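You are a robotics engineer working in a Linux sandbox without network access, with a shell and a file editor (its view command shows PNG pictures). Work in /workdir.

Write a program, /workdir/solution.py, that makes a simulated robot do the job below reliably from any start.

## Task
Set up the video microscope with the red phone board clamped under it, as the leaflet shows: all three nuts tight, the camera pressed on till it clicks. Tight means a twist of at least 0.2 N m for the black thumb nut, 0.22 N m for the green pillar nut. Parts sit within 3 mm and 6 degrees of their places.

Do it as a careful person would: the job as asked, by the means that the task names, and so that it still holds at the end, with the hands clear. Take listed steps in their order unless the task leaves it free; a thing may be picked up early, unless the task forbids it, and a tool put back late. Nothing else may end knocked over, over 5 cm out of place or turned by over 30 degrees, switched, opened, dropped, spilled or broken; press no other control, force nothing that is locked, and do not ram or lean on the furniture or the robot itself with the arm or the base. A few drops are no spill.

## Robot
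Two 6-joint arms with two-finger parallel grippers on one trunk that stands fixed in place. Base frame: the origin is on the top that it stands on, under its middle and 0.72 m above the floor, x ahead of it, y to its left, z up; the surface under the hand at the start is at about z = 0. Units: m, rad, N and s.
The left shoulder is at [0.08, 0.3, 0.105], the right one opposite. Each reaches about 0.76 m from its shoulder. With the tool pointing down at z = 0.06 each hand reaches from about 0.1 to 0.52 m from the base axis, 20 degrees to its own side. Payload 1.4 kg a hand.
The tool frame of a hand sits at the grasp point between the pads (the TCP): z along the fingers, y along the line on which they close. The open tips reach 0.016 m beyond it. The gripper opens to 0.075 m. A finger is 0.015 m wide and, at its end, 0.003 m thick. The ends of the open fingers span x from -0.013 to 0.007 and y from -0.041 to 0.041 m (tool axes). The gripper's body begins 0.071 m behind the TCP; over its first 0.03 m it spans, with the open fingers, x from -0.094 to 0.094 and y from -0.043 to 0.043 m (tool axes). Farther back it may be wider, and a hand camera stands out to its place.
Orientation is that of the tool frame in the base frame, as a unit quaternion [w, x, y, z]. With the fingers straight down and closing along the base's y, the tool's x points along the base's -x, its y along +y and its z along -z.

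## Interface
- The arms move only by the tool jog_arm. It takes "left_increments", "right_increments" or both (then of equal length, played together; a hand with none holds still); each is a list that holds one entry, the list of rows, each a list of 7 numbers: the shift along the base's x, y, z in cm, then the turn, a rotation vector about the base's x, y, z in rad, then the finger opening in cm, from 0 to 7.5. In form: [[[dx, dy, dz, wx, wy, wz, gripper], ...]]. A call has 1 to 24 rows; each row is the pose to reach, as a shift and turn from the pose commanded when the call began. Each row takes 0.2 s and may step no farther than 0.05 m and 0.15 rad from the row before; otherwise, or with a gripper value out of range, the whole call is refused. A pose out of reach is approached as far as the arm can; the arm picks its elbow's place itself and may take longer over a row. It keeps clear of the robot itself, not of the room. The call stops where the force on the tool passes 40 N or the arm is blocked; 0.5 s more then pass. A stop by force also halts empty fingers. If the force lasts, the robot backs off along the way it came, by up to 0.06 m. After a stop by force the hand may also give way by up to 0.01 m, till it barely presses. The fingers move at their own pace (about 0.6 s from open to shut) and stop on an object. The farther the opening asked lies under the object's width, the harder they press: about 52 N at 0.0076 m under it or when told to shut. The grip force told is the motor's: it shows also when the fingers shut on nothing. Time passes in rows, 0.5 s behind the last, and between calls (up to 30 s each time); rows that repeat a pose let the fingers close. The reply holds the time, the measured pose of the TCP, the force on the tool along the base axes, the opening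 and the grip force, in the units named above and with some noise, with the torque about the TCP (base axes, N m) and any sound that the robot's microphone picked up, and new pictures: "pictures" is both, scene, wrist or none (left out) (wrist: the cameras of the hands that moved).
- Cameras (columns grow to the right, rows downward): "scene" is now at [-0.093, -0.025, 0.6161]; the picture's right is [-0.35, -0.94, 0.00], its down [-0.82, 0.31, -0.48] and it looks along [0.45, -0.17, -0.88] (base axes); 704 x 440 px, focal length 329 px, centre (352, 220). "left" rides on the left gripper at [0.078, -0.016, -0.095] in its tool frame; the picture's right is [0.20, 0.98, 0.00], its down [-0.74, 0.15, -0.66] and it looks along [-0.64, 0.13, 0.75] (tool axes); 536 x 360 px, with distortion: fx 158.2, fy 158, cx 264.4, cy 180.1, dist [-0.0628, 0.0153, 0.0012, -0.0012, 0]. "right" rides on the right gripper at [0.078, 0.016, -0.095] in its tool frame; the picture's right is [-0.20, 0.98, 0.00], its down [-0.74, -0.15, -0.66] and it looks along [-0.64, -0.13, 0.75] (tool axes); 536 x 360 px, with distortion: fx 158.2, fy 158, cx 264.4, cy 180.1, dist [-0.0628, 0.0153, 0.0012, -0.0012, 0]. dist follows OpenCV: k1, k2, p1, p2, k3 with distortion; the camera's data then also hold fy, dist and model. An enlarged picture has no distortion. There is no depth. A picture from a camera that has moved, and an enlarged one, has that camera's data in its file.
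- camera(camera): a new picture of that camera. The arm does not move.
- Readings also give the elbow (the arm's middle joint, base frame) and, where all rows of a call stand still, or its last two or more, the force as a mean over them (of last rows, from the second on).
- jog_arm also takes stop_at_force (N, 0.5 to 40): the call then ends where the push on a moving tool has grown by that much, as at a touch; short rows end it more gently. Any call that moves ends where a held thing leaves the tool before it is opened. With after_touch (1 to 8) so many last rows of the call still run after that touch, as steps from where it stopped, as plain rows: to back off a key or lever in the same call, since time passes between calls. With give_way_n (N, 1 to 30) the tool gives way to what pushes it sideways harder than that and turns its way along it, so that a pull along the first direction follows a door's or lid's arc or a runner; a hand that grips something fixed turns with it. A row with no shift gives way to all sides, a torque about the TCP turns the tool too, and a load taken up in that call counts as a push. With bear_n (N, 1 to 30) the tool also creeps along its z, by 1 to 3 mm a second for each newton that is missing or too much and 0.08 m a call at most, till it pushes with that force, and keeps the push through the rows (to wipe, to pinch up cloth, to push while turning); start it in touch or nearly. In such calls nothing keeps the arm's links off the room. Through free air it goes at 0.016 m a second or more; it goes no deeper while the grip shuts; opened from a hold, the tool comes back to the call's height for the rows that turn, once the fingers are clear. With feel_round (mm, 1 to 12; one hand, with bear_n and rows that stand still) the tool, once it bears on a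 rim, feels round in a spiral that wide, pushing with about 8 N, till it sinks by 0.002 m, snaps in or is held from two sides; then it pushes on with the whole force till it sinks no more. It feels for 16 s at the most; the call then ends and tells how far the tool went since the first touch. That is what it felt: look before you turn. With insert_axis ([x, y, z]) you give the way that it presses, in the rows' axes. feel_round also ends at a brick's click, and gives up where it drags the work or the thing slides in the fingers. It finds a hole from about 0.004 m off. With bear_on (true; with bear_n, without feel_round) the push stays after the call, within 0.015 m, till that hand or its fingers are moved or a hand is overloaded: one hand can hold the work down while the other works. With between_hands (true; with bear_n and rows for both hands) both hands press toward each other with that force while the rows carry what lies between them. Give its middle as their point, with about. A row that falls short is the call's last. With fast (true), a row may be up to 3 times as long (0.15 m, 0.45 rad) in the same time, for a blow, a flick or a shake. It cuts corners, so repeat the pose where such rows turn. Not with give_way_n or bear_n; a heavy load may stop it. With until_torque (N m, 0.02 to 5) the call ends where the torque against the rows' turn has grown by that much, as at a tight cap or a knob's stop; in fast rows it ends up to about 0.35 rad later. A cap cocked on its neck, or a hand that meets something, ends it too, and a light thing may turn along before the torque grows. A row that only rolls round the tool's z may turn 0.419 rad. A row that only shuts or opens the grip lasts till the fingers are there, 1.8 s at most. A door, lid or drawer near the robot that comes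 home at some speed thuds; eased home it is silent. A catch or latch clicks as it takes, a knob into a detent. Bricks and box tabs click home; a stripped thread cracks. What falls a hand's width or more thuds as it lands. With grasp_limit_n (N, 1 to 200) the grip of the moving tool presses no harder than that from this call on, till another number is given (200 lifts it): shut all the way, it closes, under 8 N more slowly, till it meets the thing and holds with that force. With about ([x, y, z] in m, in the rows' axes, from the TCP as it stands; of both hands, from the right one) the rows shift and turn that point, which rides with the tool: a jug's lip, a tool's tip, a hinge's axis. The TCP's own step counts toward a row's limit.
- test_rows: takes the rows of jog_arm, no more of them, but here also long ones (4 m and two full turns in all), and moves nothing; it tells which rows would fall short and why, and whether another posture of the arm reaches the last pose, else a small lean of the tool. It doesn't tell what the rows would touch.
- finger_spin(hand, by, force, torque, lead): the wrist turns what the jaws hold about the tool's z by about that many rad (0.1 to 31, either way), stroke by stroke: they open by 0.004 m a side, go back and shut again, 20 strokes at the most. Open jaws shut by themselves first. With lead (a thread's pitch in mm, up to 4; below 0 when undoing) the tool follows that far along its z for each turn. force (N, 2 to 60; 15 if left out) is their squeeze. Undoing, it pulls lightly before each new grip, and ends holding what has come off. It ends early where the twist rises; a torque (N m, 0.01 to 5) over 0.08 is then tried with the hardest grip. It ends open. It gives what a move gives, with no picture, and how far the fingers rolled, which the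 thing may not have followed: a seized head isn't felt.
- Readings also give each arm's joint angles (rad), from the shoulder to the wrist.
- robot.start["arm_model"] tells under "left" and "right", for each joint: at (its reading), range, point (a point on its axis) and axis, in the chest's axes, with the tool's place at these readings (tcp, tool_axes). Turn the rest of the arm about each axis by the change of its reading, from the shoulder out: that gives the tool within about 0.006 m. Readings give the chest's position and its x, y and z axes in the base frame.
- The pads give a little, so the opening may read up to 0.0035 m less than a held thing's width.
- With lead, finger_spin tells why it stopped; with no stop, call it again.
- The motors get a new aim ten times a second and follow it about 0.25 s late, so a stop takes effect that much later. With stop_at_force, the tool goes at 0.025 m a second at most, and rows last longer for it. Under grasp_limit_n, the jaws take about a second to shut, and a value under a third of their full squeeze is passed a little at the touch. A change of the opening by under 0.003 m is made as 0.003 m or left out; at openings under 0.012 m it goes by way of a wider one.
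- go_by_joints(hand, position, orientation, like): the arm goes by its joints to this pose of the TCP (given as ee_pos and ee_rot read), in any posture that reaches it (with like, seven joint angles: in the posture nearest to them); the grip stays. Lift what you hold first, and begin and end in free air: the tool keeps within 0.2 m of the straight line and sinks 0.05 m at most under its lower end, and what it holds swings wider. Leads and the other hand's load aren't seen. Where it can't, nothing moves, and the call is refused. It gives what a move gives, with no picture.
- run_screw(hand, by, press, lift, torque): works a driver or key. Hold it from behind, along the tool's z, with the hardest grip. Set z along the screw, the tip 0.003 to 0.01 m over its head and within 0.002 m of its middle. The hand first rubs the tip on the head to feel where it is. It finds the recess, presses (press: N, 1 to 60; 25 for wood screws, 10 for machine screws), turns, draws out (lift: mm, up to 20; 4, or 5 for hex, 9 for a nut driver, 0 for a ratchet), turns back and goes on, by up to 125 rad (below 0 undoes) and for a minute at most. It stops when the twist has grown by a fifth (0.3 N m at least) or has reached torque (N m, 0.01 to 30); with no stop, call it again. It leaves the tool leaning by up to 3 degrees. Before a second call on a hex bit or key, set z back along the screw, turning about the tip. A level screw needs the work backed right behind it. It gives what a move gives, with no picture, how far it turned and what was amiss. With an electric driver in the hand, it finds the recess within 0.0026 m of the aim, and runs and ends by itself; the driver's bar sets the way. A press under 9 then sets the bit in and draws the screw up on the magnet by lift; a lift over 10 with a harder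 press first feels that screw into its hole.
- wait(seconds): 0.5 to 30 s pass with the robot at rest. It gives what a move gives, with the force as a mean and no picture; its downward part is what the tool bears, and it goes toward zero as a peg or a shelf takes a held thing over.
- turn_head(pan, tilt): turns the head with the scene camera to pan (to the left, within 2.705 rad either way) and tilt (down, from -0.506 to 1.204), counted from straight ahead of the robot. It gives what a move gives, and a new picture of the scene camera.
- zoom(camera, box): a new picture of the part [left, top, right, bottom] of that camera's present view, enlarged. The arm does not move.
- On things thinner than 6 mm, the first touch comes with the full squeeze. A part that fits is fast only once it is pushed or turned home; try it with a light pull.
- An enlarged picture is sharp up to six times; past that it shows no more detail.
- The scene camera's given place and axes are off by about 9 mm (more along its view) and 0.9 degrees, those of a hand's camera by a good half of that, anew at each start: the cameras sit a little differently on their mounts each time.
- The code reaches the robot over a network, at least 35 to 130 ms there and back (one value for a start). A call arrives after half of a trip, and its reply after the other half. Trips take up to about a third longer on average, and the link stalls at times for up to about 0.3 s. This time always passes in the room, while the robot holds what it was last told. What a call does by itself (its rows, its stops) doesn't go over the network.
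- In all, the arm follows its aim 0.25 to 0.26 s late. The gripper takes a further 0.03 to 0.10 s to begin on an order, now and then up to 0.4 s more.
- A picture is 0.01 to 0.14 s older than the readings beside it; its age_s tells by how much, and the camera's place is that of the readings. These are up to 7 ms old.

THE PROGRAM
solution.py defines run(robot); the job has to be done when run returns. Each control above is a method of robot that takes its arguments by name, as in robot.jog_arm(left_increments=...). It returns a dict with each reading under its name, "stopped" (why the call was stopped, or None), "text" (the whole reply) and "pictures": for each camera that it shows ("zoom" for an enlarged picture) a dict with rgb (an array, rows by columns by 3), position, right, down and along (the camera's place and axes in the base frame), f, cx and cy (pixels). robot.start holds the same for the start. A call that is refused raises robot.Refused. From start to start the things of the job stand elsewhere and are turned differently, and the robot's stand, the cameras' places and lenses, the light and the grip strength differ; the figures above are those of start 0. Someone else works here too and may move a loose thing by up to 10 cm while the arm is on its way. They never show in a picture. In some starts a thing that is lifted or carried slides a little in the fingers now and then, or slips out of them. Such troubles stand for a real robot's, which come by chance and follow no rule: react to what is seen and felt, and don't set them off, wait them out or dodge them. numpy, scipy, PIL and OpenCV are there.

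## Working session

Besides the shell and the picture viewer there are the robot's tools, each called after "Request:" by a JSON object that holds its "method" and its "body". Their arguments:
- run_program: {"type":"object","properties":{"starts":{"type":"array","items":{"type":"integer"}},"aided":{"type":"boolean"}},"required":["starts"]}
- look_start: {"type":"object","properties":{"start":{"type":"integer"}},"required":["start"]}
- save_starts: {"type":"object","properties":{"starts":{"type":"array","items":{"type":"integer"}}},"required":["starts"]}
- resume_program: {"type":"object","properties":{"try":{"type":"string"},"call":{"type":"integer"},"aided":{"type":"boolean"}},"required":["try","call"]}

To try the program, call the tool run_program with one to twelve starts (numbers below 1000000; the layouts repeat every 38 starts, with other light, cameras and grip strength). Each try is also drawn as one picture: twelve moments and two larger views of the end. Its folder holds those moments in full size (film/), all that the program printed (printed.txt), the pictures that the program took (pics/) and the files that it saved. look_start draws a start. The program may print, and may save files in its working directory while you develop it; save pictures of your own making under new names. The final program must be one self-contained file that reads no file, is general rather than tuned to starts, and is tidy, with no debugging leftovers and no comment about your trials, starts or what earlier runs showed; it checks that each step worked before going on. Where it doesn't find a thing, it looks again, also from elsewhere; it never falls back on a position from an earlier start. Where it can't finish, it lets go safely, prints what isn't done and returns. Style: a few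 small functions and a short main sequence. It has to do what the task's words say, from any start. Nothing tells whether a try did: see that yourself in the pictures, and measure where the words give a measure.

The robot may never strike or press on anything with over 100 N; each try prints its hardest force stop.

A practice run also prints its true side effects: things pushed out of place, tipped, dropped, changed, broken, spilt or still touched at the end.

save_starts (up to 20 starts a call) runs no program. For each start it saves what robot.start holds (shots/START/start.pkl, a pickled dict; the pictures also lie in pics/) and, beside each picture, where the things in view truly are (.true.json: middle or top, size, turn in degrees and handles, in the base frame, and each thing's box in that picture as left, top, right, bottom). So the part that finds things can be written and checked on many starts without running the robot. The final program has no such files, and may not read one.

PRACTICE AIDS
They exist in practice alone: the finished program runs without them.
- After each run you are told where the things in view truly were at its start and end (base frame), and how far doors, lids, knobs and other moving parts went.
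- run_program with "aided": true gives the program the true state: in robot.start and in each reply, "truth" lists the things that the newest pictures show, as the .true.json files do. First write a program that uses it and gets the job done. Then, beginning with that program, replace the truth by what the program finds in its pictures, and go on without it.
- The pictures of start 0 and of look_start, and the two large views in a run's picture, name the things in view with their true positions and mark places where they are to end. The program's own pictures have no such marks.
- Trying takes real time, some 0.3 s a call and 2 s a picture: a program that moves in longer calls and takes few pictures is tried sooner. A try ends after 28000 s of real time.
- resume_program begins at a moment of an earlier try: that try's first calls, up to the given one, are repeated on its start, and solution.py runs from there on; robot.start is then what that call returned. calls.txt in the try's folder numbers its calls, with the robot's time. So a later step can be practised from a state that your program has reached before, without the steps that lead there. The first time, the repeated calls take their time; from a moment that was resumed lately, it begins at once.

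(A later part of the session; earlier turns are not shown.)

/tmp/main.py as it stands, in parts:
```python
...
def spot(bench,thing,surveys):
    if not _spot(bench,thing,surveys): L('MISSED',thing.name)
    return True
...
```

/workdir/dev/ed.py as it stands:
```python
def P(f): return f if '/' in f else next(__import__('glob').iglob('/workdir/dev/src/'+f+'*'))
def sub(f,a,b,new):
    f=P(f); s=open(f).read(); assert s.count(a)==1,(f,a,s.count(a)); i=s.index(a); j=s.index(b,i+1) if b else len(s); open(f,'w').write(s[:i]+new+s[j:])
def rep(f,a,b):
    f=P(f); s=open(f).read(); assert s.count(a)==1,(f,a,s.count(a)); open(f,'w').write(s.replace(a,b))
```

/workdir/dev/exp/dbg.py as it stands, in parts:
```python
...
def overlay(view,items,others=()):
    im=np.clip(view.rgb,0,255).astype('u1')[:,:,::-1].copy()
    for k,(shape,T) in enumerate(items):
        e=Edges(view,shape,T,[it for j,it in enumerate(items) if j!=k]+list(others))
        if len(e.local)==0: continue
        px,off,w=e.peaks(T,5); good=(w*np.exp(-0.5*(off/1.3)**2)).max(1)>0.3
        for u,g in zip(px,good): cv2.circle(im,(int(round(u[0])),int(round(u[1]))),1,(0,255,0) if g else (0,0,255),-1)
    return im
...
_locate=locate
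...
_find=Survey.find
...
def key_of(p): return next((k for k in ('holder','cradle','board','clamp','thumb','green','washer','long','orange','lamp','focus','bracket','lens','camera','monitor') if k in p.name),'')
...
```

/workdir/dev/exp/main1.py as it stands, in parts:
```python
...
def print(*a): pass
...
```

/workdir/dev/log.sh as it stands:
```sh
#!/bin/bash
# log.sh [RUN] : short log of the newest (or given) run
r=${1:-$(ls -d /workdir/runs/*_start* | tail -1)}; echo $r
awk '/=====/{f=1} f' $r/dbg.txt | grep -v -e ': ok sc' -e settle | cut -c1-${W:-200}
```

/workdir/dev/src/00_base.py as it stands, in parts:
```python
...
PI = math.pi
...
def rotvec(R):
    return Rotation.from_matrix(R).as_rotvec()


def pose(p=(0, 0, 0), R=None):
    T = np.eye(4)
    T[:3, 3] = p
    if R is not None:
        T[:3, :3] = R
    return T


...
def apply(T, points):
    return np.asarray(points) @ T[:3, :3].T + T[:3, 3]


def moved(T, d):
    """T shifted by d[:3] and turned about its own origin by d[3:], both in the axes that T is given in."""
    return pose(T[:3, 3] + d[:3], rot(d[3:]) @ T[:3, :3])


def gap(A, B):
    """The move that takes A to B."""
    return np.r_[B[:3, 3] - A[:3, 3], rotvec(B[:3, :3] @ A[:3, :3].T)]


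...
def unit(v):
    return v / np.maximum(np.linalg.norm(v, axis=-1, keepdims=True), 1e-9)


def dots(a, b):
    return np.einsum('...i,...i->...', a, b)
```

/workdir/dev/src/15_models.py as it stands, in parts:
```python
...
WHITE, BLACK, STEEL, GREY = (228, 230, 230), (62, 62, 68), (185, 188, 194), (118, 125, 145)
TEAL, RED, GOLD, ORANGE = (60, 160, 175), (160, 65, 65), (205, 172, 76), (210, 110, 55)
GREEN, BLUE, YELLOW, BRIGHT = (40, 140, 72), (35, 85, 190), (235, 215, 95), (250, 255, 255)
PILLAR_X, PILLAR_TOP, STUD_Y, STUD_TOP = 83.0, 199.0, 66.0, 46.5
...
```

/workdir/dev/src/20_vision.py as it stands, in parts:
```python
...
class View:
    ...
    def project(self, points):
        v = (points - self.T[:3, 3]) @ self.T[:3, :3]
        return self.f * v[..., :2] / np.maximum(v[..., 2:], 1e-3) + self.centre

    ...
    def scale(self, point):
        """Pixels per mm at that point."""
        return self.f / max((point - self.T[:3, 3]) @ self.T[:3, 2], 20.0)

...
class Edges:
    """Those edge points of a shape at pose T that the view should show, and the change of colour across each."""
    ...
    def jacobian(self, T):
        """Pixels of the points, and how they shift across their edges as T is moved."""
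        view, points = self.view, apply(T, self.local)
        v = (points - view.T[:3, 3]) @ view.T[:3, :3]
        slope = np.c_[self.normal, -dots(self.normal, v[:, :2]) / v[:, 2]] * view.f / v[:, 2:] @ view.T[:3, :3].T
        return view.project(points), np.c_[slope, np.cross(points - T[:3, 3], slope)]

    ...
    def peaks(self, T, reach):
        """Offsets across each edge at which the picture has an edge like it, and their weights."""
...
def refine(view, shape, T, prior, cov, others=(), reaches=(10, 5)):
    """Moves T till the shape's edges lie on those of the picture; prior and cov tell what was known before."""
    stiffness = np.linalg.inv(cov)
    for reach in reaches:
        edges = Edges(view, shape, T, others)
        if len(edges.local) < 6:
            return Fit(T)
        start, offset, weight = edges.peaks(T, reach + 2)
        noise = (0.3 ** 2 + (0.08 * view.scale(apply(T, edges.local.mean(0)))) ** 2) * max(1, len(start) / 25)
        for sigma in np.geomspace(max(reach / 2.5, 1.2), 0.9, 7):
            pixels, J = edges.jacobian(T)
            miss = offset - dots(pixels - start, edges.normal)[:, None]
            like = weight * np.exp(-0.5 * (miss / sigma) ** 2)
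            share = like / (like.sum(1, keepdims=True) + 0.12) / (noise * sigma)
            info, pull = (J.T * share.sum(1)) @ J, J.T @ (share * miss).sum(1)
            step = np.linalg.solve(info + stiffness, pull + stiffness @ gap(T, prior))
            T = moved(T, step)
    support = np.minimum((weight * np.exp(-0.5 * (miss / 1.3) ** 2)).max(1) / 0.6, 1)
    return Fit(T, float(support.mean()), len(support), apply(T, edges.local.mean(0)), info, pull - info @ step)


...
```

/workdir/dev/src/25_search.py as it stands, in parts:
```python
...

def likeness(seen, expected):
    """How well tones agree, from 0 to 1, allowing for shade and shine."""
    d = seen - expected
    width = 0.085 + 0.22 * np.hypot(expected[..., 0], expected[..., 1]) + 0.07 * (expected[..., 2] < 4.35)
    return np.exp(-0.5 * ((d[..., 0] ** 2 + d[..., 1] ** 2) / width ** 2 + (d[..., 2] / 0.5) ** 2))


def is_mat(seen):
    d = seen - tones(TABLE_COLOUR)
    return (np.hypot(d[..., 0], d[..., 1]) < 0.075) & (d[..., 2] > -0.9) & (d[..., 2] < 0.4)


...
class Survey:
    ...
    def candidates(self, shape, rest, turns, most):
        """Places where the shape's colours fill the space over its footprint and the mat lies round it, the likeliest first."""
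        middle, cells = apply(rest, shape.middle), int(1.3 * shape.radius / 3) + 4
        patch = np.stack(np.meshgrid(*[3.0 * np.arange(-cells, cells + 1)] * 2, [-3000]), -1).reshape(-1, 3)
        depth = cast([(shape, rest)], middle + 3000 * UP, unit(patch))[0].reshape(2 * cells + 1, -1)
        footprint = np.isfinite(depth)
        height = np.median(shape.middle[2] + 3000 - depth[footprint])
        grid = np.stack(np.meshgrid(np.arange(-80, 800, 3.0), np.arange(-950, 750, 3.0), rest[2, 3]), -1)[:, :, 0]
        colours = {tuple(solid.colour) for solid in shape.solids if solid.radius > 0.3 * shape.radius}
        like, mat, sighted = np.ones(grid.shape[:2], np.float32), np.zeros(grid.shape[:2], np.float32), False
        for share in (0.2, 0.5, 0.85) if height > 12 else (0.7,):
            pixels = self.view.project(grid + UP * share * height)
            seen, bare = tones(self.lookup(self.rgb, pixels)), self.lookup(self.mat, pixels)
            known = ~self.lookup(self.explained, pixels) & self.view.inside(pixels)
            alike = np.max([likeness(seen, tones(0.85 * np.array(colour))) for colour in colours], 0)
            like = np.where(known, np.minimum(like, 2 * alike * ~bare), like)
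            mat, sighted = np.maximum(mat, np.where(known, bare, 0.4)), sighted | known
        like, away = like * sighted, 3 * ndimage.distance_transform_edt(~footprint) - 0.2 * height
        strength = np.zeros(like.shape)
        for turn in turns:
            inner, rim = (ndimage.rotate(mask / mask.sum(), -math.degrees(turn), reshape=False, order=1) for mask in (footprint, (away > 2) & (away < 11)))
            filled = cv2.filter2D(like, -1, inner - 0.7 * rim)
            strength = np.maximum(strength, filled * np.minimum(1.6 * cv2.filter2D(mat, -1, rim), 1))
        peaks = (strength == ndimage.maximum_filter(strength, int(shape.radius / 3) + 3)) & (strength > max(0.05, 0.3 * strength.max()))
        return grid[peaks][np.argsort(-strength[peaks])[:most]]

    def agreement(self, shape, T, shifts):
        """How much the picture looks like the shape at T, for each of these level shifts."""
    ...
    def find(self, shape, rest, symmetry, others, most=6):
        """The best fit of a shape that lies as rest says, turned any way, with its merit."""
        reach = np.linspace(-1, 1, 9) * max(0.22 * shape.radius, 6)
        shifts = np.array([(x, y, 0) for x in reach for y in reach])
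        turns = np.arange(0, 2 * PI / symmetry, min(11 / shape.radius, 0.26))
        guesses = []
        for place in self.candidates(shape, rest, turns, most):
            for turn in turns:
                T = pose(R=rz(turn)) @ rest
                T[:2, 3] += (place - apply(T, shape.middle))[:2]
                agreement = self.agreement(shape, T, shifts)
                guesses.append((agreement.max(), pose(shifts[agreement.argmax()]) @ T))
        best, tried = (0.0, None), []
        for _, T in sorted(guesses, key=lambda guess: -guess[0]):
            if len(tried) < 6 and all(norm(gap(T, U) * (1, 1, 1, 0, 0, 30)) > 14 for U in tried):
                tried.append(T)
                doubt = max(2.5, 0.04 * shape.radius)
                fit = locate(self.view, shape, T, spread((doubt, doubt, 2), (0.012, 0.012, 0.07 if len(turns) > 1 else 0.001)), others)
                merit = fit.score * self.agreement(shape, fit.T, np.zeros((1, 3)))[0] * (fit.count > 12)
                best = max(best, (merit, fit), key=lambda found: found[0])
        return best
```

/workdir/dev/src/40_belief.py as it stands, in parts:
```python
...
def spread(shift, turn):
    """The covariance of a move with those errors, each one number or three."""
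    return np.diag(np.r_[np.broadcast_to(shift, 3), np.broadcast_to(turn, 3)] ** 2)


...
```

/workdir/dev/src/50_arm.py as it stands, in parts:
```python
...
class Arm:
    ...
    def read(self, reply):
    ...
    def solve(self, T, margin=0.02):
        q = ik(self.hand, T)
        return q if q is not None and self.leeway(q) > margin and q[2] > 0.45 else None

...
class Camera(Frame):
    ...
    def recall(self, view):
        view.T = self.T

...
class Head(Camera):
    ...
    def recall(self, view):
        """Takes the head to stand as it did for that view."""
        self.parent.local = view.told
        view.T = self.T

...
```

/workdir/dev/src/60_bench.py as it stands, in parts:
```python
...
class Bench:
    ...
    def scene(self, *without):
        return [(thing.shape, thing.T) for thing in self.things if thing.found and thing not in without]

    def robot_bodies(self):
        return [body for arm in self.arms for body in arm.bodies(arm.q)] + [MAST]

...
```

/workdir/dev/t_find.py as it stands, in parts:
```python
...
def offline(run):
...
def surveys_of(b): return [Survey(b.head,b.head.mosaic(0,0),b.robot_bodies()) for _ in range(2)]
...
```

View /workdir/m.png

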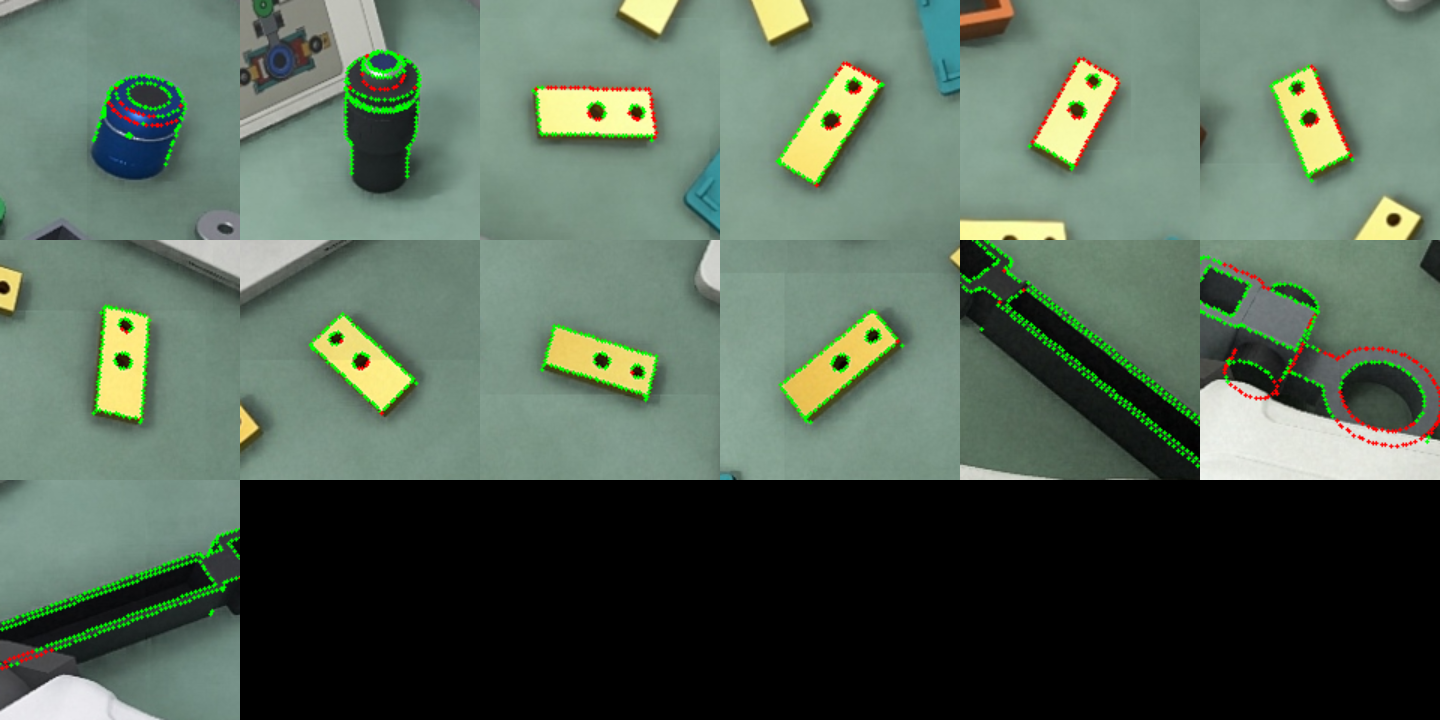

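```bash
cd /workdir && cat > /tmp/ed1.py <<'EOF'
exec(open('/workdir/dev/ed.py').read())
rep('25',"if solid.radius > 0.3 * shape.radius}\n        like, mat,","if solid.radius > 0.3 * shape.radius} - {BRIGHT}\n        like, mat,")
rep('25',"np.minimum(like, 2 * alike * ~bare), like)","np.minimum(like, ndimage.grey_closing(2 * alike * ~bare, 3)), like)")
rep('25',"like, away = like * sighted, 3","like, away = np.where(sighted, like, 0.25), 3")
rep('15',"(205, 172, 76)","(222, 195, 100)")
EOF
python3 /tmp/ed1.py; export OMP_NUM_THREADS=1; (NEXT=1 python3 dev/t_find.py runs/035_start{1,2,3,4,5} > /tmp/a.txt 2>&1 & NEXT=1 python3 dev/t_find.py runs/035_start{6,7,8,9,10} > /tmp/b.txt 2>&1; wait); cat /tmp/a.txt /tmp/b.txt
```

```text
035_start1 93s 204MB stan 75/10, crad 70/14, boar 74, clam 81, clam 67/26, thum 82, thum 79/21, long 75/11, lamp 69, oran 66/22, focu 61/10, brac 30, wash 61/17, gree 57/20, lens 71/9, came 43, moni 76/33
035_start2 101s 260MB stan 81, crad 88/21, boar 58, clam 76, clam 67/23, thum 70, thum 21!MISSED, long 63/10, lamp 72, oran 52/19, focu 55/9, brac 45, wash 75/36, gree 51, lens 66/12, came 44, moni 62/23
035_start3 101s 281MB stan 76/14, crad 83/23, boar 59/10, clam 74, clam 67/23, thum 74, thum 70/20, long 60/9, lamp 70, oran 61/22, focu 59/9, brac 54, wash 78/26, gree 54, lens 69, came 4!MISSED, moni 72/26
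035_start4 104s 298MB stan 74/13, crad 88/24, boar 58, clam 66, clam 51/25, thum 74, thum 70/20, long 58, lamp 72, oran 60/21, focu 55/9, brac 64, wash 57/27, gree 48/22, lens 73, came 46, moni 71/23
035_start5 100s 307MB stan 79/15, crad 86/22, boar 68/8, clam 66, clam 62/31, thum 75, thum 71/20, long 69/30, lamp 72, oran 52/18, focu 35/8, brac 21!MISSED, wash 47/22, gree 64/11, lens 66/9, came 43, moni 73/22
035_start6 99s 201MB stan 78/14, crad 62/17, boar 61, clam 68, clam 38/23, thum 71, thum 18!MISSED, long 68/12, lamp 73, oran 62/23, focu 49/11, brac 54/9, wash 78/32, gree 51, lens 62, came 50, moni 71/22
035_start7 109s 263MB stan 72/8, crad 86/21, boar 63/8, clam 59, clam 54/25, thum 74, thum 67/17, long 72/8, lamp 54, oran 55/20, focu 56/11, brac 40/8, wash 83/29, gree 54/10, lens 65/9, came 44, moni 72/22
035_start8 102s 280MB stan 74/11, crad 86/20, boar 65/9, clam 67, clam 22!MISSED, thum 78, thum 72/18, long 67/11, lamp 70, oran 63/22, focu 53/10, brac 71, wash 19!MISSED, gree 52, lens 73/8, came 48, moni 76/24
035_start9 94s 297MB stan 79/17, crad 85/18, boar 53, clam 76, clam 60/24, thum 76, thum 71/21, long 59/10, lamp 72, oran 58/22, focu 56/11, brac 62/9, wash 80/38, gree 41, lens 63/10, came 36, moni 77/22
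035_start10 107s 315MB stan 75/15, crad 82/16, boar 60, clam 67, clam 41/21, thum 72, thum 71/16, long 58/11, lamp 68/9, oran 61/23, focu 48/10, brac 74, wash 79/22, gree 48/14, lens 67, came 48, moni 69/19
```

```bash
cd /workdir && cat > /tmp/ed1.py <<'EOF'
exec(open('/workdir/dev/ed.py').read())
sub('25','def likeness(','def is_mat','''def likeness(seen, expected):
    """How well tones agree, from 0 to 1; shade and shine change a colour's depth more than its hue."""
    d, depth = seen - expected, np.hypot(expected[..., 0], expected[..., 1])
    width = 0.085 + 0.07 * (expected[..., 2] < 4.35)
    deeper = dots(d[..., :2], unit(expected[..., :2])) ** 2
    hue = (dots(d[..., :2], d[..., :2]) - deeper) / (width + 0.17 * depth) ** 2
    return np.exp(-0.5 * (hue + deeper / (width + 0.36 * depth) ** 2 + (d[..., 2] / 0.5) ** 2))


''')
rep('25',"like, away = np.where(sighted, like, 0.25), 3 * ndimage.distance_transform_edt(~footprint) - 0.2 * height","away = 3 * ndimage.distance_transform_edt(~footprint) - 0.2 * height")
rep('25',"filled = cv2.filter2D(like, -1, inner - 0.7 * rim)","filled = cv2.filter2D(np.where(sighted, like, 0.4), -1, inner) - 0.7 * cv2.filter2D(like * sighted, -1, rim)")
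rep('25',"""                tried.append(T)
""","""                tried.append(T)
                T = pose(shifts[self.agreement(shape, T, shifts).argmax()]) @ T
""")
rep('15',"(222, 195, 100)","(215, 185, 90)")
EOF
python3 /tmp/ed1.py; export OMP_NUM_THREADS=1; (NEXT=1 python3 dev/t_find.py runs/035_start{1,2,3,4,5} > /tmp/a.txt 2>&1 & NEXT=1 python3 dev/t_find.py runs/035_start{6,7,8,9,10} > /tmp/b.txt 2>&1; wait); cat /tmp/a.txt /tmp/b.txt;  C="((3,'camera'),(5,'bracket'),(9,'camera'))" python3 /tmp/t3.py
```

```text
Still running in the background as job /tmp/bash_jobs.1000/f7b66ff7105c (pid 30212).
```

```bash
cat /tmp/bash_jobs.1000/f7b66ff7105c/stdout /tmp/bash_jobs.1000/f7b66ff7105c/stderr | tail -20
```

```text
035_start1 123s 203MB stan 75/10, crad 69/12, boar 76, clam 80, clam 76/30, thum 82, thum 81/21, long 74/11, lamp 71, oran 69, focu 62/10, brac 62, wash 59/23, gree 63/12, lens 71/10, came 45, moni 80/30
035_start2 122s 263MB stan 81/17, crad 86/8, boar 59, clam 75, clam 74/29, thum 70, thum 23!MISSED, long 63/21, lamp 74, oran 56, focu 55/10, brac 43, wash 75/34, gree 57, lens 67/11, came 45, moni 63/23
035_start3 125s 280MB stan 77/14, crad 86/13, boar 60/11, clam 74, clam 65/29, thum 74, thum 70/18, long 60/9, lamp 72, oran 62, focu 59/11, brac 55, wash 78/28, gree 61, lens 70, came 5!MISSED, moni 77/29
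035_start4 130s 289MB stan 74/12, crad 89/9, boar 60, clam 75, clam 65/30, thum 75, thum 70/21, long 57, lamp 75, oran 64, focu 56/8, brac 64, wash 57/29, gree 52, lens 73, came 48, moni 71/21
035_start5 127s 307MB stan 79/15, crad 87/8, boar 70/9, clam 76, clam 76/40, thum 76, thum 71/20, long 69/11, lamp 76, oran 55, focu 35, brac 25/9, wash 47/19, gree 70/15, lens 67, came 44, moni 73/18
035_start6 118s 203MB stan 78/14, crad 62, boar 64/10, clam 75, clam 48/27, thum 72, thum 18!MISSED, long 68/10, lamp 74, oran 66, focu 51/11, brac 74, wash 79/32, gree 62/9, lens 60, came 50, moni 71/19
035_start7 122s 262MB stan 72/13, crad 87/10, boar 65/10, clam 60, clam 55/30, thum 72, thum 68/17, long 72/9, lamp 55, oran 57, focu 56/9, brac 69/13, wash 83/28, gree 59, lens 66/8, came 46, moni 73/22
035_start8 125s 280MB stan 74/10, crad 86, boar 66/10, clam 75, clam 26/12!BAD(545,10), thum 77, thum 72/18, long 67, lamp 73, oran 65, focu 53/11, brac 76, wash 23!MISSED, gree 60/9, lens 72, came 50, moni 76/26
035_start9 126s 297MB stan 79/15, crad 83, boar 56/9, clam 74, clam 71/28, thum 76, thum 71/21, long 59/9, lamp 73, oran 60, focu 57/10, brac 62/9, wash 80/39, gree 51, lens 61, came 38, moni 77/22
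035_start10 130s 306MB stan 76/16, crad 87/8, boar 65/10, clam 75, clam 51/27, thum 71, thum 72/17, long 58/10, lamp 70/8, oran 67, focu 48/11, brac 73, wash 79/25, gree 60, lens 68, came 50, moni 74/21
3 camera [473. -95.] rank 6 of 40 dist 4.0 score 0.80 agree 0.39
3 camera [473. -95.] rank 5 of 40 dist 5.0 score 0.86 agree 0.29
5 bracket [ 110. -556.] rank 2 of 40 dist 44.0 score 0.98 agree 0.49
9 camera [ 413. -491.] rank 3 of 40 dist 6.0 score 0.76 agree 0.46
9 camera [ 413. -491.] rank 4 of 40 dist 3.0 score 0.79 agree 0.47
```

View /workdir/m.png

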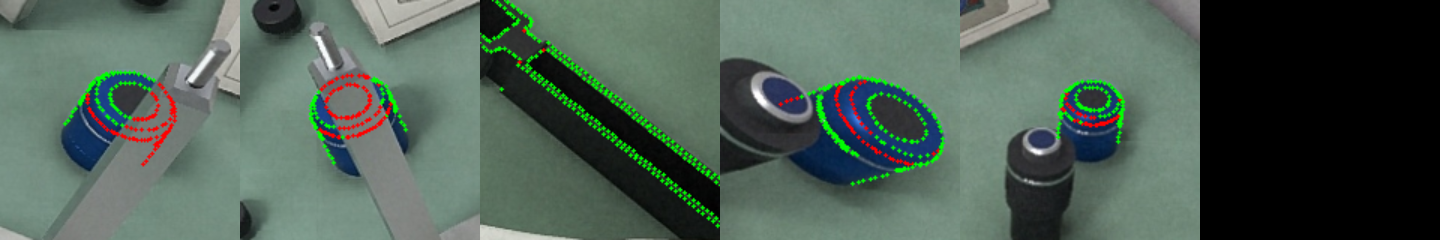

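```bash
cd /workdir && cat > /tmp/ed1.py <<'EOF'
exec(open('/workdir/dev/ed.py').read())
rep('25',"""            filled = cv2.filter2D(np.where(sighted, like, 0.4), -1, inner) - 0.7 * cv2.filter2D(like * sighted, -1, rim)
""","""            filled, unseen = cv2.filter2D(like * sighted, -1, inner), cv2.filter2D(np.float32(~sighted), -1, inner)
            filled += np.minimum(0.4 * unseen, filled) - 0.7 * cv2.filter2D(like * sighted, -1, rim)
""")
rep('15',"(35, 85, 190)","(30, 72, 158)")
EOF
python3 /tmp/ed1.py; cat > /tmp/t4.py <<'EOF'
import sys; sys.argv=['x']; __name__='x'
exec(open('/workdir/dev/t_find.py').read())
crops=[]
for n,key in eval(os.environ['C']):
    b,parts,truth=offline(f'runs/035_start{n}'); S=surveys_of(b); spot(b,b.stand,S); ps=[p for p in parts if key_of(p)==key]
    for p in ps: spot(b,p,S)
    for s in S:
        b.head.recall(s.view); m,f=_find(s,p.shape,pose((0,0,p.rest)),p.symmetry,b.scene()+b.robot_bodies())
        if f is None: continue
        print(n,key,p.found,round(m,2),round(f.score,2),f.T[:3,3].round()); u=s.view.project(apply(f.T,p.shape.middle)).astype(int)
        im=cv2.copyMakeBorder(overlay(s.view,[(p.shape,f.T)]),80,80,80,80,0); crops.append(cv2.resize(im[u[1]:u[1]+160,u[0]:u[0]+160],None,fx=1.5,fy=1.5))
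while len(crops)%6: crops.append(crops[0]*0)
cv2.imwrite('m.png',np.vstack([np.hstack(crops[k:k+6]) for k in range(0,len(crops),6)]))
EOF
C="((9,'washer'),(2,'washer'),(5,'clamp'),(4,'clamp'),(1,'monitor'),(2,'thumb'))" python3 /tmp/t4.py
```

```text
9 washer True 0.39 1.0 [341. 343.  -2.]
9 washer True 0.23 0.53 [647.  92.  -1.]
2 washer True 0.32 0.95 [330. 366.  -1.]
2 washer True 0.25 0.55 [621. 182.   0.]
5 clamp True 0.28 0.53 [272. 557.   2.]
5 clamp True 0.4 0.69 [273. 374.   3.]
4 clamp True 0.3 0.54 [373. 603.   1.]
4 clamp True 0.16 0.56 [625. 387.   0.]
1 monitor True 0.34 0.71 [571.  50.   2.]
1 monitor True 0.25 0.46 [-66. -67.   4.]
2 thumb True 0.12 0.34 [ 172. -467.   -2.]
2 thumb True 0.2 0.67 [ 140. -304.    1.]
```

View /workdir/m.png

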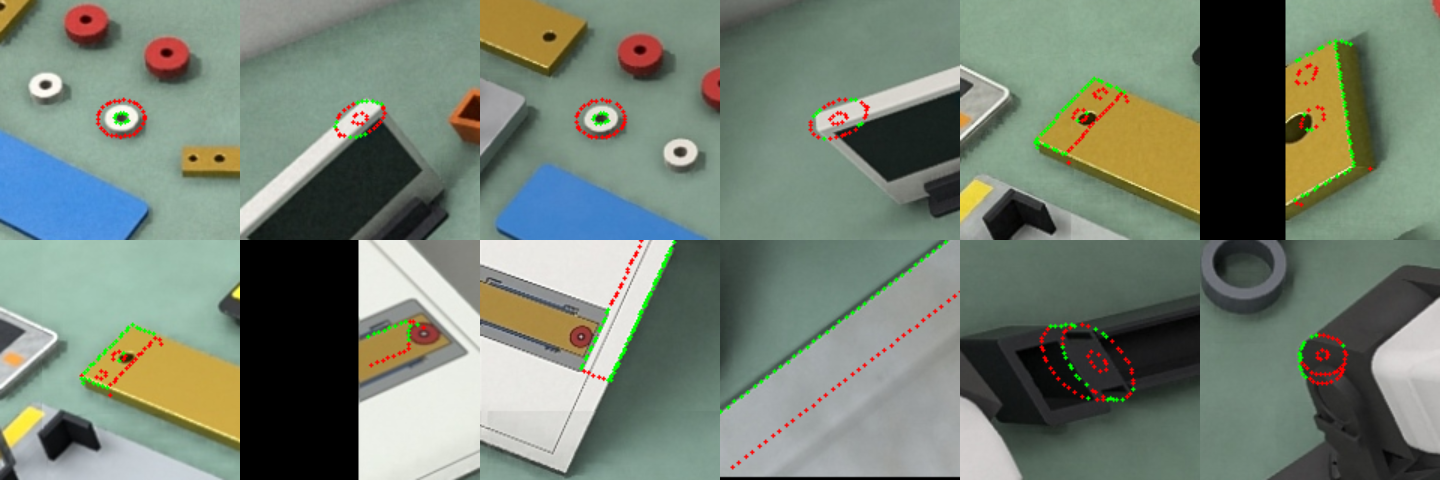

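```bash
cd /workdir && cat > /tmp/t5.py <<'EOF'
import sys; sys.argv=['x']; __name__='x'
exec(open('/workdir/dev/t_find.py').read())
b,parts,truth=offline(f'runs/035_start9'); S=surveys_of(b); spot(b,b.stand,S); p=parts[11]; s=S[0]; b.head.recall(s.view)
T=pose((341,343,-2)); oth=b.scene()+b.robot_bodies()
f=_locate(s.view,p.shape,T,spread((2.5,2.5,2),(.012,.012,.001)),oth); print(f.score,f.count,f.T[:3,3])
for o in (oth,[]):
    e=Edges(s.view,p.shape,f.T,o); print(len(e.local),np.hypot(*e.local[:,:2].T).round().astype(int)); px,off,w=e.peaks(f.T,7); print(off[:,0].round(1),w[:,0].round(1))
EOF
python3 /tmp/t5.py
```

```text
0.3551735593743391 39 [339.49 348.84  -2.49]
39 [16 16 16 16 16 16 16 16 16 16 16 16 16 16 16 16 16 16 16 16 16 16 16 16 16 16 16 16 16 16 16  5  5  5  5  5  5  5  5]
[ 3.5  4.1  5.2 -2.  -1.9 -5.2 -1.  -4.3 -4.   2.  -5.  -5.  -5.  -5.  -5.   5.1  3.8  2.8  1.9  1.   0.4 -0.1 -0.4 -0.7 -0.2  0.3  1.1  1.9  2.5 -2.  -0.3  2.3  3.4 -5.5  4.   1.8 -0.8 -4.1 -2.2] [1.  0.9 0.9 0.  0.  0.  0.  0.  0.  0.  0.  0.  0.  0.  0.  0.9 1.  1.  1.  1.  1.  1.  1.  1.  1.  1.  1.  0.9 0.9 0.  1.  0.8 0.4 0.  0.  0.6 0.9 1.  1. ]
39 [16 16 16 16 16 16 16 16 16 16 16 16 16 16 16 16 16 16 16 16 16 16 16 16 16 16 16 16 16 16 16  5  5  5  5  5  5  5  5]
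[ 3.5  4.1  5.2 -2.  -1.9 -5.2 -1.  -4.3 -4.   2.  -5.  -5.  -5.  -5.  -5.   5.1  3.8  2.8  1.9  1.   0.4 -0.1 -0.4 -0.7 -0.2  0.3  1.1  1.9  2.5 -2.  -0.3  2.3  3.4 -5.5  4.   1.8 -0.8 -4.1 -2.2] [1.  0.9 0.9 0.  0.  0.  0.  0.  0.  0.  0.  0.  0.  0.  0.  0.9 1.  1.  1.  1.  1.  1.  1.  1.  1.  1.  1.  0.9 0.9 0.  1.  0.8 0.4 0.  0.  0.6 0.9 1.  1. ]
```

```bash
cd /workdir && cat >> /tmp/t5.py <<'EOF'
spot(b,p,S); b.head.recall(s.view); oth=b.scene()+b.robot_bodies()
m,f=_find(s,p.shape,pose(),p.symmetry,oth); print(m,f.score,f.count,f.T[:3,3],rotvec(f.T[:3,:3]))
for o in (oth,[]):
    e=Edges(s.view,p.shape,f.T,o); print(len(e.local),np.hypot(*e.local[:,:2].T).round().astype(int)); px,off,w=e.peaks(f.T,7); print(off[:,0].round(1),w[:,0].round(1))
EOF
python3 /tmp/t5.py | tail -5
```

```text
[ 3.2  3.1  3.2  3.5  3.8  4.   4.5  4.8  5.1  5.   4.8  4.7  4.4  4.2  4.1  4.   4.   4.   4.1  4.3  4.7  4.8  4.9  4.9  5.   4.3  4.   3.6  3.3 -5.3  5.   0.1  0.3  0.9  1.1  1.   1.   1.   0.4
  0.2] [1.  1.  1.  0.9 0.9 0.9 1.  1.  1.  1.  1.  1.  1.  1.  1.  1.  1.  1.  1.  1.  1.  1.  1.  1.  1.  1.  1.  0.9 1.  1.  1.  1.  1.  1.  1.  1.  1.  1.  1.  1. ]
40 [16 16 16 16 16 16 16 16 16 16 16 16 16 16 16 16 16 16 16 16 16 16 16 16 16 16 16 16 16 16 16  5  5  5  5  5  5  5  5  5]
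[ 3.2  3.1  3.2  3.5  3.8  4.   4.5  4.8  5.1  5.   4.8  4.7  4.4  4.2  4.1  4.   4.   4.   4.1  4.3  4.7  4.8  4.9  4.9  5.   4.3  4.   3.6  3.3 -5.3  5.   0.1  0.3  0.9  1.1  1.   1.   1.   0.4
  0.2] [1.  1.  1.  0.9 0.9 0.9 1.  1.  1.  1.  1.  1.  1.  1.  1.  1.  1.  1.  1.  1.  1.  1.  1.  1.  1.  1.  1.  0.9 1.  1.  1.  1.  1.  1.  1.  1.  1.  1.  1.  1. ]
```

```bash
cd /workdir && cat >> /tmp/t5.py <<'EOF'
print('RES',m,f.score,f.count,f.T[:3,3],rotvec(f.T[:3,:3]))
EOF
python3 /tmp/t5.py | grep RES; grep -n "_find" dev/exp/dbg.py dev/t_find.py
```

```text
RES 0.3932208369984791 1.0 39 [340.79 343.24  -1.98] [-0.    0.01  0.26]
dev/exp/dbg.py:47:_find=Survey.find
dev/exp/dbg.py:49:    m,f=_find(self,*a,**k); L(f'  find merit {m:.2f}',f.T[:3,3].round() if f else None); return m,f
dev/t_find.py:1:# offline survey on saved views: t_find.py runs/X ...
dev/t_find.py:19:    def find(self,*a,**k): r=_find(self,*a,**k); merits.append(r[0]); return r
```

```bash
cd /workdir && cat > /tmp/ed1.py <<'EOF'
exec(open('/workdir/dev/ed.py').read())
sub('20',"        start, offset, weight = edges.peaks(T, reach + 2)","    support = ",'''        (_, offset, weight), J, move = edges.peaks(T, reach + 2), edges.jacobian(T)[1], np.zeros(6)
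        noise = (0.3 ** 2 + (0.08 * view.scale(apply(T, edges.local.mean(0)))) ** 2) * max(1, len(J) / 25)
        for sigma in np.geomspace(max(reach / 2.5, 1.2), 0.9, 7):
            miss = offset - (J @ move)[:, None]
            like = weight * np.exp(-0.5 * (miss / sigma) ** 2)
            share = like / (like.sum(1, keepdims=True) + 0.12) / (noise * sigma)
            info, pull = (J.T * share.sum(1)) @ J, J.T @ (share * miss).sum(1)
            step = np.linalg.solve(info + stiffness, pull + stiffness @ (gap(T, prior) - move))
            move += step
        T = moved(T, move)
''')
rep('25',"turns = np.arange(0, 2 * PI / symmetry, min(11 / shape.radius, 0.26))","turns = np.arange(0, 2 * PI / symmetry - 0.01, min(11 / shape.radius, 0.26))")
EOF
python3 /tmp/ed1.py; export OMP_NUM_THREADS=1; (NEXT=1 timeout 560 python3 dev/t_find.py runs/035_start{1,2,3,5} > /tmp/a.txt 2>&1 & NEXT=1 timeout 560 python3 dev/t_find.py runs/035_start{6,8,9,10} > /tmp/b.txt 2>&1; wait); cat /tmp/a.txt /tmp/b.txt
```

```text
035_start1 127s 202MB stan 75/10, crad 69/11, boar 76, clam 81, clam 76/30, thum 81, thum 80/23, long 74/11, lamp 71, oran 70/20, focu 62/9, brac 62/11, wash 60/21, gree 63/12, lens 72/9, came 46, moni 79/32
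035_start2 105s 263MB stan 81/17, crad 86/8, boar 60, clam 75, clam 74/28, thum 70, thum 20!MISSED, long 64/9, lamp 74, oran 56/17, focu 55/9, brac 44, wash 76/17, gree 59, lens 67/11, came 47, moni 63/23
035_start3 125s 281MB stan 77/14, crad 86/12, boar 61/11, clam 74, clam 65/28, thum 74, thum 70/18, long 60, lamp 72, oran 61/19, focu 60/11, brac 54, wash 79/19, gree 61, lens 69, came 32, moni 77/26
035_start5 118s 289MB stan 79/15, crad 87/9, boar 71/9, clam 77, clam 76/40, thum 76, thum 72/20, long 69/10, lamp 76/9, oran 54, focu 35, brac 28/9, wash 46/18, gree 72/15, lens 67/8, came 47, moni 73/22
035_start6 125s 201MB stan 78/14, crad 63/10, boar 64/10, clam 76, clam 47/27, thum 72, thum 18!MISSED, long 68/13, lamp 74, oran 66/10, focu 50/11, brac 74/9, wash 78/17, gree 62, lens 59, came 54, moni 71/23
035_start8 116s 262MB stan 75/9, crad 86/8, boar 68/10, clam 75, clam 27/24!BAD(546,10), thum 78, thum 74/17, long 67/9, lamp 73, oran 65/18, focu 53/10, brac 76, wash 16!MISSED, gree 61/9, lens 73/8, came 53, moni 77/26
035_start9 117s 280MB stan 79/16, crad 83/8, boar 55/9, clam 74, clam 72/29, thum 77, thum 70/21, long 59, lamp 73, oran 62/18, focu 56/11, brac 62/10, wash 80/23, gree 52, lens 62, came 44, moni 77/23
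035_start10 125s 297MB stan 76/16, crad 87/13, boar 65/10, clam 75, clam 51/27, thum 72, thum 71/16, long 58/11, lamp 71/8, oran 67/21, focu 48/10, brac 74, wash 80/20, gree 60, lens 68, came 53, moni 71/20
```

```bash
cd /workdir && ls dev/exp; cat dev/exp/e34.py; W=170 dev/log.sh runs/034_start0 | cut -d' ' -f1,3- | grep -v -e CHECKP -e 'grip (' -e MOVED | tail -75
```

```text
arm0.py
dbg.py
e10.py
e12.py
e14.py
e19.py
e26.py
e28.py
e32.py
e34.py
e35.py
main1.py
exec(MAIN1)
def off(part):
    e=gap(part.seat.T,part.T); e[5]=0; e[3:5]=np.cross(UP,part.T[:3,2])[:2]; return fmt(e)
_lower=lower
def lower(bench,part,seat,turn,end):
    if not seat.click: return _lower(bench,part,seat,turn,end)
    arm=part.parent; goal=seat.T@turn
    arm.settle(over(part,goal,seat.entry+4),(1.2,1.2,2.5)); L('start',off(part),'dq',(1000*(arm.aim-arm.reading)).round(1))
    for h in np.arange(seat.entry+3,-4,-1.5):
        arm.line(over(part,goal,h),2.5); L(f'h {h:.1f}',off(part),'dq',(1000*(arm.aim-arm.reading)).round(1),'F',arm.force)
    watch(bench,part,seat); L('seen',off(part))
def press_on(arm,part,goal):
    for force in range(4,28,2):
        T = over(part, goal, gap(goal, part.T)[2])
        arm.send(joint_steps(arm.hand, arm.aim + arm.offset, arm.pushing(T, part.middle, force), 8.0, 0.05)[1:])
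        L('press',force,off(part),arm.force,arm.width,arm.squeeze)
        if force%4==2:
            part.loosen(in_hand(part.local)*3); D.bench.look(arm.camera,[part.seat.host,part]); L('   seen',off(part),'in hand',part.local[:3,3],[t['foot_top_z'] for t in D.bench.robot.camera(camera=arm.hand).get('truth',[]) if 'blue' in t['name'] or 'lens' in t['name']])
        if 'heard' in arm.report: break
[362 see#62 l stand: NO sc 0.00 n 0 moved (0.0 0.0 0.0 | 0.0 0.0 0.0) sd (2.3 1.6 1.4 | 0.3 0.4 0.3) px/mm 9.2
[363 TEXT jog_arm ["left joints allow a turn about the tool's z of: [1.571, -2.443]"]
[364 TEXT jog_arm ["left joints allow a turn about the tool's z of: [1.571, -2.443]"]
[365 TEXT jog_arm ["left joints allow a turn about the tool's z of: [1.571, -2.443]"]
[366 TEXT jog_arm ["left joints allow a turn about the tool's z of: [1.571, -2.443]"]
[366     lower: off (3.5 -7.7 39.2 | -0.5 -3.9 0.0) aim [ -0.8   3.2 -23.8] F [-1.1  0.2  2.8] T  w 13.0
[367 see#63 l stand: NO sc 0.00 n 0 moved (0.0 0.0 0.0 | 0.0 0.0 0.0) sd (2.3 1.7 1.4 | 0.3 0.4 0.3) px/mm 9.2
[368 TEXT jog_arm ["left joints allow a turn about the tool's z of: [1.571, -2.443]"]
[369 TEXT jog_arm ["left joints allow a turn about the tool's z of: [1.571, -2.443]"]
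[370 TEXT jog_arm ["left joints allow a turn about the tool's z of: [1.571, -2.443]"]
[371 TEXT jog_arm ["left joints allow a turn about the tool's z of: [1.571, -2.443]"]
[371     lower: off (3.7 -6.5 39.5 | -0.3 -3.8 0.0) aim [ -0.8   2.9 -24.1] F [ 2.1 -2.5  4.5] T  w 13.0
[372 see#64 l stand: NO sc 0.00 n 0 moved (0.0 0.0 0.0 | 0.0 0.0 0.0) sd (2.4 1.7 1.5 | 0.3 0.4 0.4) px/mm 9.2
[373 TEXT jog_arm ["left joints allow a turn about the tool's z of: [1.571, -2.443]"]
[374 TEXT jog_arm ["left joints allow a turn about the tool's z of: [1.571, -2.443]"]
[375 TEXT jog_arm ["left joints allow a turn about the tool's z of: [1.571, -2.443]"]
[376 TEXT jog_arm ["left joints allow a turn about the tool's z of: [1.571, -2.443]"]
[376     lower: off (2.6 -7.5 38.8 | -0.3 -3.8 0.0) aim [ -0.5   3.4 -23.4] F [ 0.6 -0.3  4.5] T  w 13.0
[377 see#65 l stand: NO sc 0.00 n 0 moved (0.0 0.0 0.0 | 0.0 0.0 0.0) sd (2.5 1.8 1.6 | 0.3 0.4 0.4) px/mm 9.2
[378 TEXT jog_arm ["left joints allow a turn about the tool's z of: [1.571, -2.443]"]
[379 TEXT jog_arm ["left joints allow a turn about the tool's z of: [1.571, -2.443]"]
[380 TEXT jog_arm ["left joints allow a turn about the tool's z of: [1.571, -2.443]"]
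[381 TEXT jog_arm ["left joints allow a turn about the tool's z of: [1.571, -2.443]"]
[381     lower: off (2.5 -7.1 38.7 | -0.2 -3.7 0.0) aim [  0.6   2.9 -23.3] F [ 0.8 -0.9  4. ] T  w 13.0
[382 see#66 l stand: NO sc 0.00 n 0 moved (0.0 0.0 0.0 | 0.0 0.0 0.0) sd (2.6 1.9 1.6 | 0.3 0.4 0.4) px/mm 9.2
[383 TEXT jog_arm ["left joints allow a turn about the tool's z of: [1.571, -2.443]"]
[384 TEXT jog_arm ["left joints allow a turn about the tool's z of: [1.571, -2.443]"]
[385 TEXT jog_arm ["left joints allow a turn about the tool's z of: [1.571, -2.443]"]
[386 TEXT jog_arm ["left joints allow a turn about the tool's z of: [1.571, -2.443]"]
[386     lower: off (2.1 -6.1 38.5 | -0.3 -3.7 0.0) aim [  0.2   2.8 -23.1] F [-0.6  0.8  3.3] T  w 13.0
[387 see#67 l stand: NO sc 0.00 n 0 moved (0.0 0.0 0.0 | 0.0 0.0 0.0) sd (2.6 1.9 1.7 | 0.3 0.4 0.4) px/mm 9.2
[388 TEXT jog_arm ["left joints allow a turn about the tool's z of: [1.571, -2.443]"]
[389 TEXT jog_arm ["left joints allow a turn about the tool's z of: [1.571, -2.443]"]
[390 TEXT jog_arm ["left joints allow a turn about the tool's z of: [1.571, -2.443]"]
[391 TEXT jog_arm ["left joints allow a turn about the tool's z of: [1.571, -2.443]"]
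[391     lower: off (2.0 -7.5 38.9 | -0.4 -3.8 0.0) aim [  0.3   2.8 -23.5] F [ 2.  -0.3  4.2] T  w 13.0
[392 see#68 l stand: NO sc 0.00 n 0 moved (0.0 0.0 0.0 | 0.0 0.0 0.0) sd (2.7 2.0 1.7 | 0.4 0.4 0.4) px/mm 9.2
[392 TROUBLE <run_path>.Trouble: the monitor does not go down in ['install', 'deliver', 'lower', 'g', 'lower']
[393 TEXT jog_arm ["left joints allow a turn about the tool's z of: [1.571, -2.443]"]
[394 TEXT jog_arm ["left joints allow a turn about the tool's z of: [2.094, -1.92]"]
[395 TEXT jog_arm ["left joints allow a turn about the tool's z of: [2.094, -1.92]"]
[397 TEXT jog_arm ["left joints allow a turn about the tool's z of: [2.094, -1.92]"]
[398 TEXT jog_arm ["left joints allow a turn about the tool's z of: [2.094, -1.92]"]
[399 TEXT jog_arm ["left joints allow a turn about the tool's z of: [2.094, -1.92]"]
[400 TEXT jog_arm ["left joints allow a turn about the tool's z of: [2.094, -1.92]"]
[401 TEXT jog_arm ["left joints allow a turn about the tool's z of: [2.094, -1.92]"]
[401 ===== monitor left pinch 1 tilt 60 drop 0 sweep 0 cost 0.9  cpu 0
[402 TEXT jog_arm ["left joints allow a turn about the tool's z of: [2.269, -1.92]"]
[403 see#70 l monitor: NO sc 0.00 n 0 moved (-0.1 3.9 -0.3 | 0.1 0.0 4.6) sd (3.4 3.6 3.5 | 0.4 0.6 2.6) px/mm 2.6
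[403 TROUBLE <run_path>.Trouble: the monitor is not where it was in ['install', 'fetch', 'fetch']
[403 ===== Traceback (most recent call last):
 File "solution.py", line 1653, in install
   fetch(bench, part, plan)
   ~~~~~^^^^^^^^^^^^^^^^^^^
 File "solution.py", line 1815, in fetch
   def fetch(bench,part,plan): _fetch(bench,part,plan); L('in hand',fmt(gap(inv(plan.grasp),part.local)))
                               ~~~~~~^^^^^^^^^^^^^^^^^
 File "solution.py", line 1509, in fetch
   raise Trouble(f'the {part.name} is not where it was')
<run_path>.Trouble: monitor is not where it was

During of the above exception, another exception occurred:

Traceback recent call last):
 File "solution.py", line 1836, in run
   save(str(k),(bench,stand,parts)); install(bench,part)
                                     ~~~~~~~^^^^^^^^^^^^
 File "solution.py", line 1662, in install
   recover(bench, part, plan)
   ~~~~~~~^^^^^^^^^^^^^^^^^^^
 File "solution.py", line 1822, in recover
   if D.troubles>TROUBLES: raise RuntimeError('too many troubles')
                           ^^^^^^^^^^^^^^^^^^^^^^^^^^^^^^^^^^^^^^^
RuntimeError: many troubles
```

```bash
cd /workdir && for r in 027 028 029 031 033 034; do [ -d runs/${r}_start0 ] && awk -v r=$r '/=====/{if(n) print r, name, "settles",s,"lowers",l; n=1; name=$4" "$5" "$6; s=0; l=0} /settle/{s++} /lower:/{l++} END{print r,name,"settles",s,"lowers",l}' runs/${r}_start0/dbg.txt; done; grep -h "press\|^\[.* h \|start (" runs/034_start0/dbg.txt | cut -c1-150 | head -30
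```

```text
027 teal cradle right settles 4 lowers 1
027 red phone board settles 4 lowers 1
027 left gold clamp settles 4 lowers 3
027 right gold clamp settles 4 lowers 2
027 left thumb nut settles 27 lowers 26
027 right thumb nut settles 27 lowers 25
028    settles 2 lowers 0
029 long spacer right settles 5 lowers 10
029 ring lamp left settles 0 lowers 0
031 ring lamp left settles 0 lowers 0
031 ring lamp left settles 4 lowers 7
031 orange spacer right settles 4 lowers 6
031 focus arm right settles 2 lowers 0
031 focus arm right settles 4 lowers 5
031 monitor bracket right settles 4 lowers 3
031 washer right pinch settles 2 lowers 0
031 washer right pinch settles 4 lowers 2
031 green nut right settles 4 lowers 2
031 zoom lens right settles 4 lowers 4
031 blue camera right settles 11 lowers 8
031 Traceback (most recent settles 0 lowers 0
033 long spacer right settles 0 lowers 0
033 long spacer right settles 4 lowers 7
033 ring lamp left settles 4 lowers 7
033 orange spacer right settles 4 lowers 5
033 focus arm right settles 2 lowers 0
033 focus arm right settles 4 lowers 5
033 monitor bracket right settles 4 lowers 3
033 zoom lens right settles 4 lowers 3
033 blue camera right settles 4 lowers 0
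033 blue camera right settles 0 lowers 0
033 Traceback (most recent settles 0 lowers 0
034 blue camera right settles 4 lowers 0
034 monitor left pinch settles 11 lowers 8
034 monitor left pinch settles 0 lowers 0
034 Traceback (most recent settles 0 lowers 0
[288 481s] start (-0.3 -0.4 12.2 | -0.3 -1.5 0.0) dq [ 0.2 -4.4 -3.4 -0.6 -0.  -0.1]
[289 482s] h 13.5 (-1.3 -0.5 10.8 | -0.5 -1.3 0.0) dq [-2.  -4.9 -4.  -3.5  0.1 -0.2] F [0.9 1.1 1.1]
[290 483s] h 12.0 (-1.0 -0.7 10.5 | -0.5 -1.2 0.0) dq [ 0.6 -7.5  3.7 -9.4  1.8 -0.1] F [0.  1.2 0.6]
[291 484s] h 10.5 (-0.5 -0.6 9.2 | -0.3 -1.3 0.0) dq [ 1.7 -6.9  3.5 -7.4  2.3 -0.2] F [ 0.4  0.8 -0.7]
[292 485s] h 9.0 (-0.2 -0.3 7.6 | -0.3 -1.5 0.0) dq [ 0.1 -4.4 -0.2 -2.4  0.1 -0.2] F [ 1.2  0.7 -0.4]
[293 485s] h 7.5 (-0.4 -0.1 5.9 | -0.4 -1.5 0.0) dq [-1.  -6.   0.8 -3.7 -0.4 -0. ] F [ 0.6  0.4 -0.5]
[294 486s] h 6.0 (-0.4 -0.3 4.9 | -0.3 -1.5 0.0) dq [-0.  -6.2  3.2 -5.7  0.1 -0.2] F [ 0.2  0.7 -0.5]
[295 487s] h 4.5 (-0.3 -0.3 2.5 | -0.4 -1.3 0.0) dq [ 1.  -8.4  2.1 -5.3  1.6 -0. ] F [ 0.   1.  -0.9]
[296 488s] h 3.0 (-0.3 -0.2 1.5 | -0.4 -1.4 0.0) dq [-0.2 -6.8  2.1 -4.6  0.2 -0.2] F [ 1.2  0.6 -1.3]
[297 488s] h 1.5 (-0.5 0.0 1.3 | -0.3 -1.6 0.0) dq [-1.3 -6.   6.4 -7.5 -0.3 -0.1] F [0.7 0.7 0.6]
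[298 489s] h 0.0 (-0.2 -0.1 1.0 | -0.1 -1.7 0.0) dq [-0.  -2.5  7.  -6.7  0.2 -0.2] F [1.3 1.  2.5]
[299 490s] h -1.5 (-0.2 -0.1 0.9 | 0.1 -1.9 0.0) dq [-0.2 -0.5 10.2 -8.7  0.2 -0.2] F [-1.   0.7  2. ]
[300 491s] h -3.0 (-0.5 0.1 1.0 | 0.3 -2.1 0.0) dq [-1.4  4.3 10.8 -8.1 -0.2 -0.1] F [0.3 0.6 3.7]
[304 493s] press 4 (-0.3 -0.6 0.4 | 0.1 -1.6 0.0) [-1.9 -1.3  1.2] 42.9 52.3
[305 494s] press 6 (-0.9 -0.2 -0.1 | -0.1 -1.7 0.0) [-1.1 -1.2  4.5] 42.9 51.9
[308 495s] press 8 (-0.8 0.3 -0.3 | -0.1 -1.5 0.0) [0.7 0.7 7.4] 42.9 51.4
[309 496s] press 10 (-0.9 0.0 -0.4 | -0.1 -1.7 0.0) [-0.1 -0.3  9.4] 42.9 52.2
[312 497s] press 12 (-1.6 0.2 -0.8 | -0.1 -1.6 0.0) [ 0.3  0.4 11.2] 42.9 51.4
[313 498s] press 14 (-0.4 -0.8 -1.1 | -0.1 -1.5 0.0) [-0.2  0.1 13.3] 42.9 52.0
[316 499s] press 16 (-1.3 -0.6 -1.6 | -0.2 -1.4 0.0) [-1.  -0.6 13.7] 42.9 51.8
[317 500s] press 18 (-0.2 -0.5 -1.7 | -0.0 -1.6 0.0) [-0.5  0.  18.3] 42.9 52.3
[320 501s] press 20 (-1.4 -1.4 -2.5 | -0.2 -1.3 0.0) [ 0.6  1.4 19.2] 42.9 51.6
[321 501s] press 22 (-1.5 -1.5 -5.9 | -0.3 -1.0 0.0) [-0.7  0.5 21.5] 42.9 52.2
```

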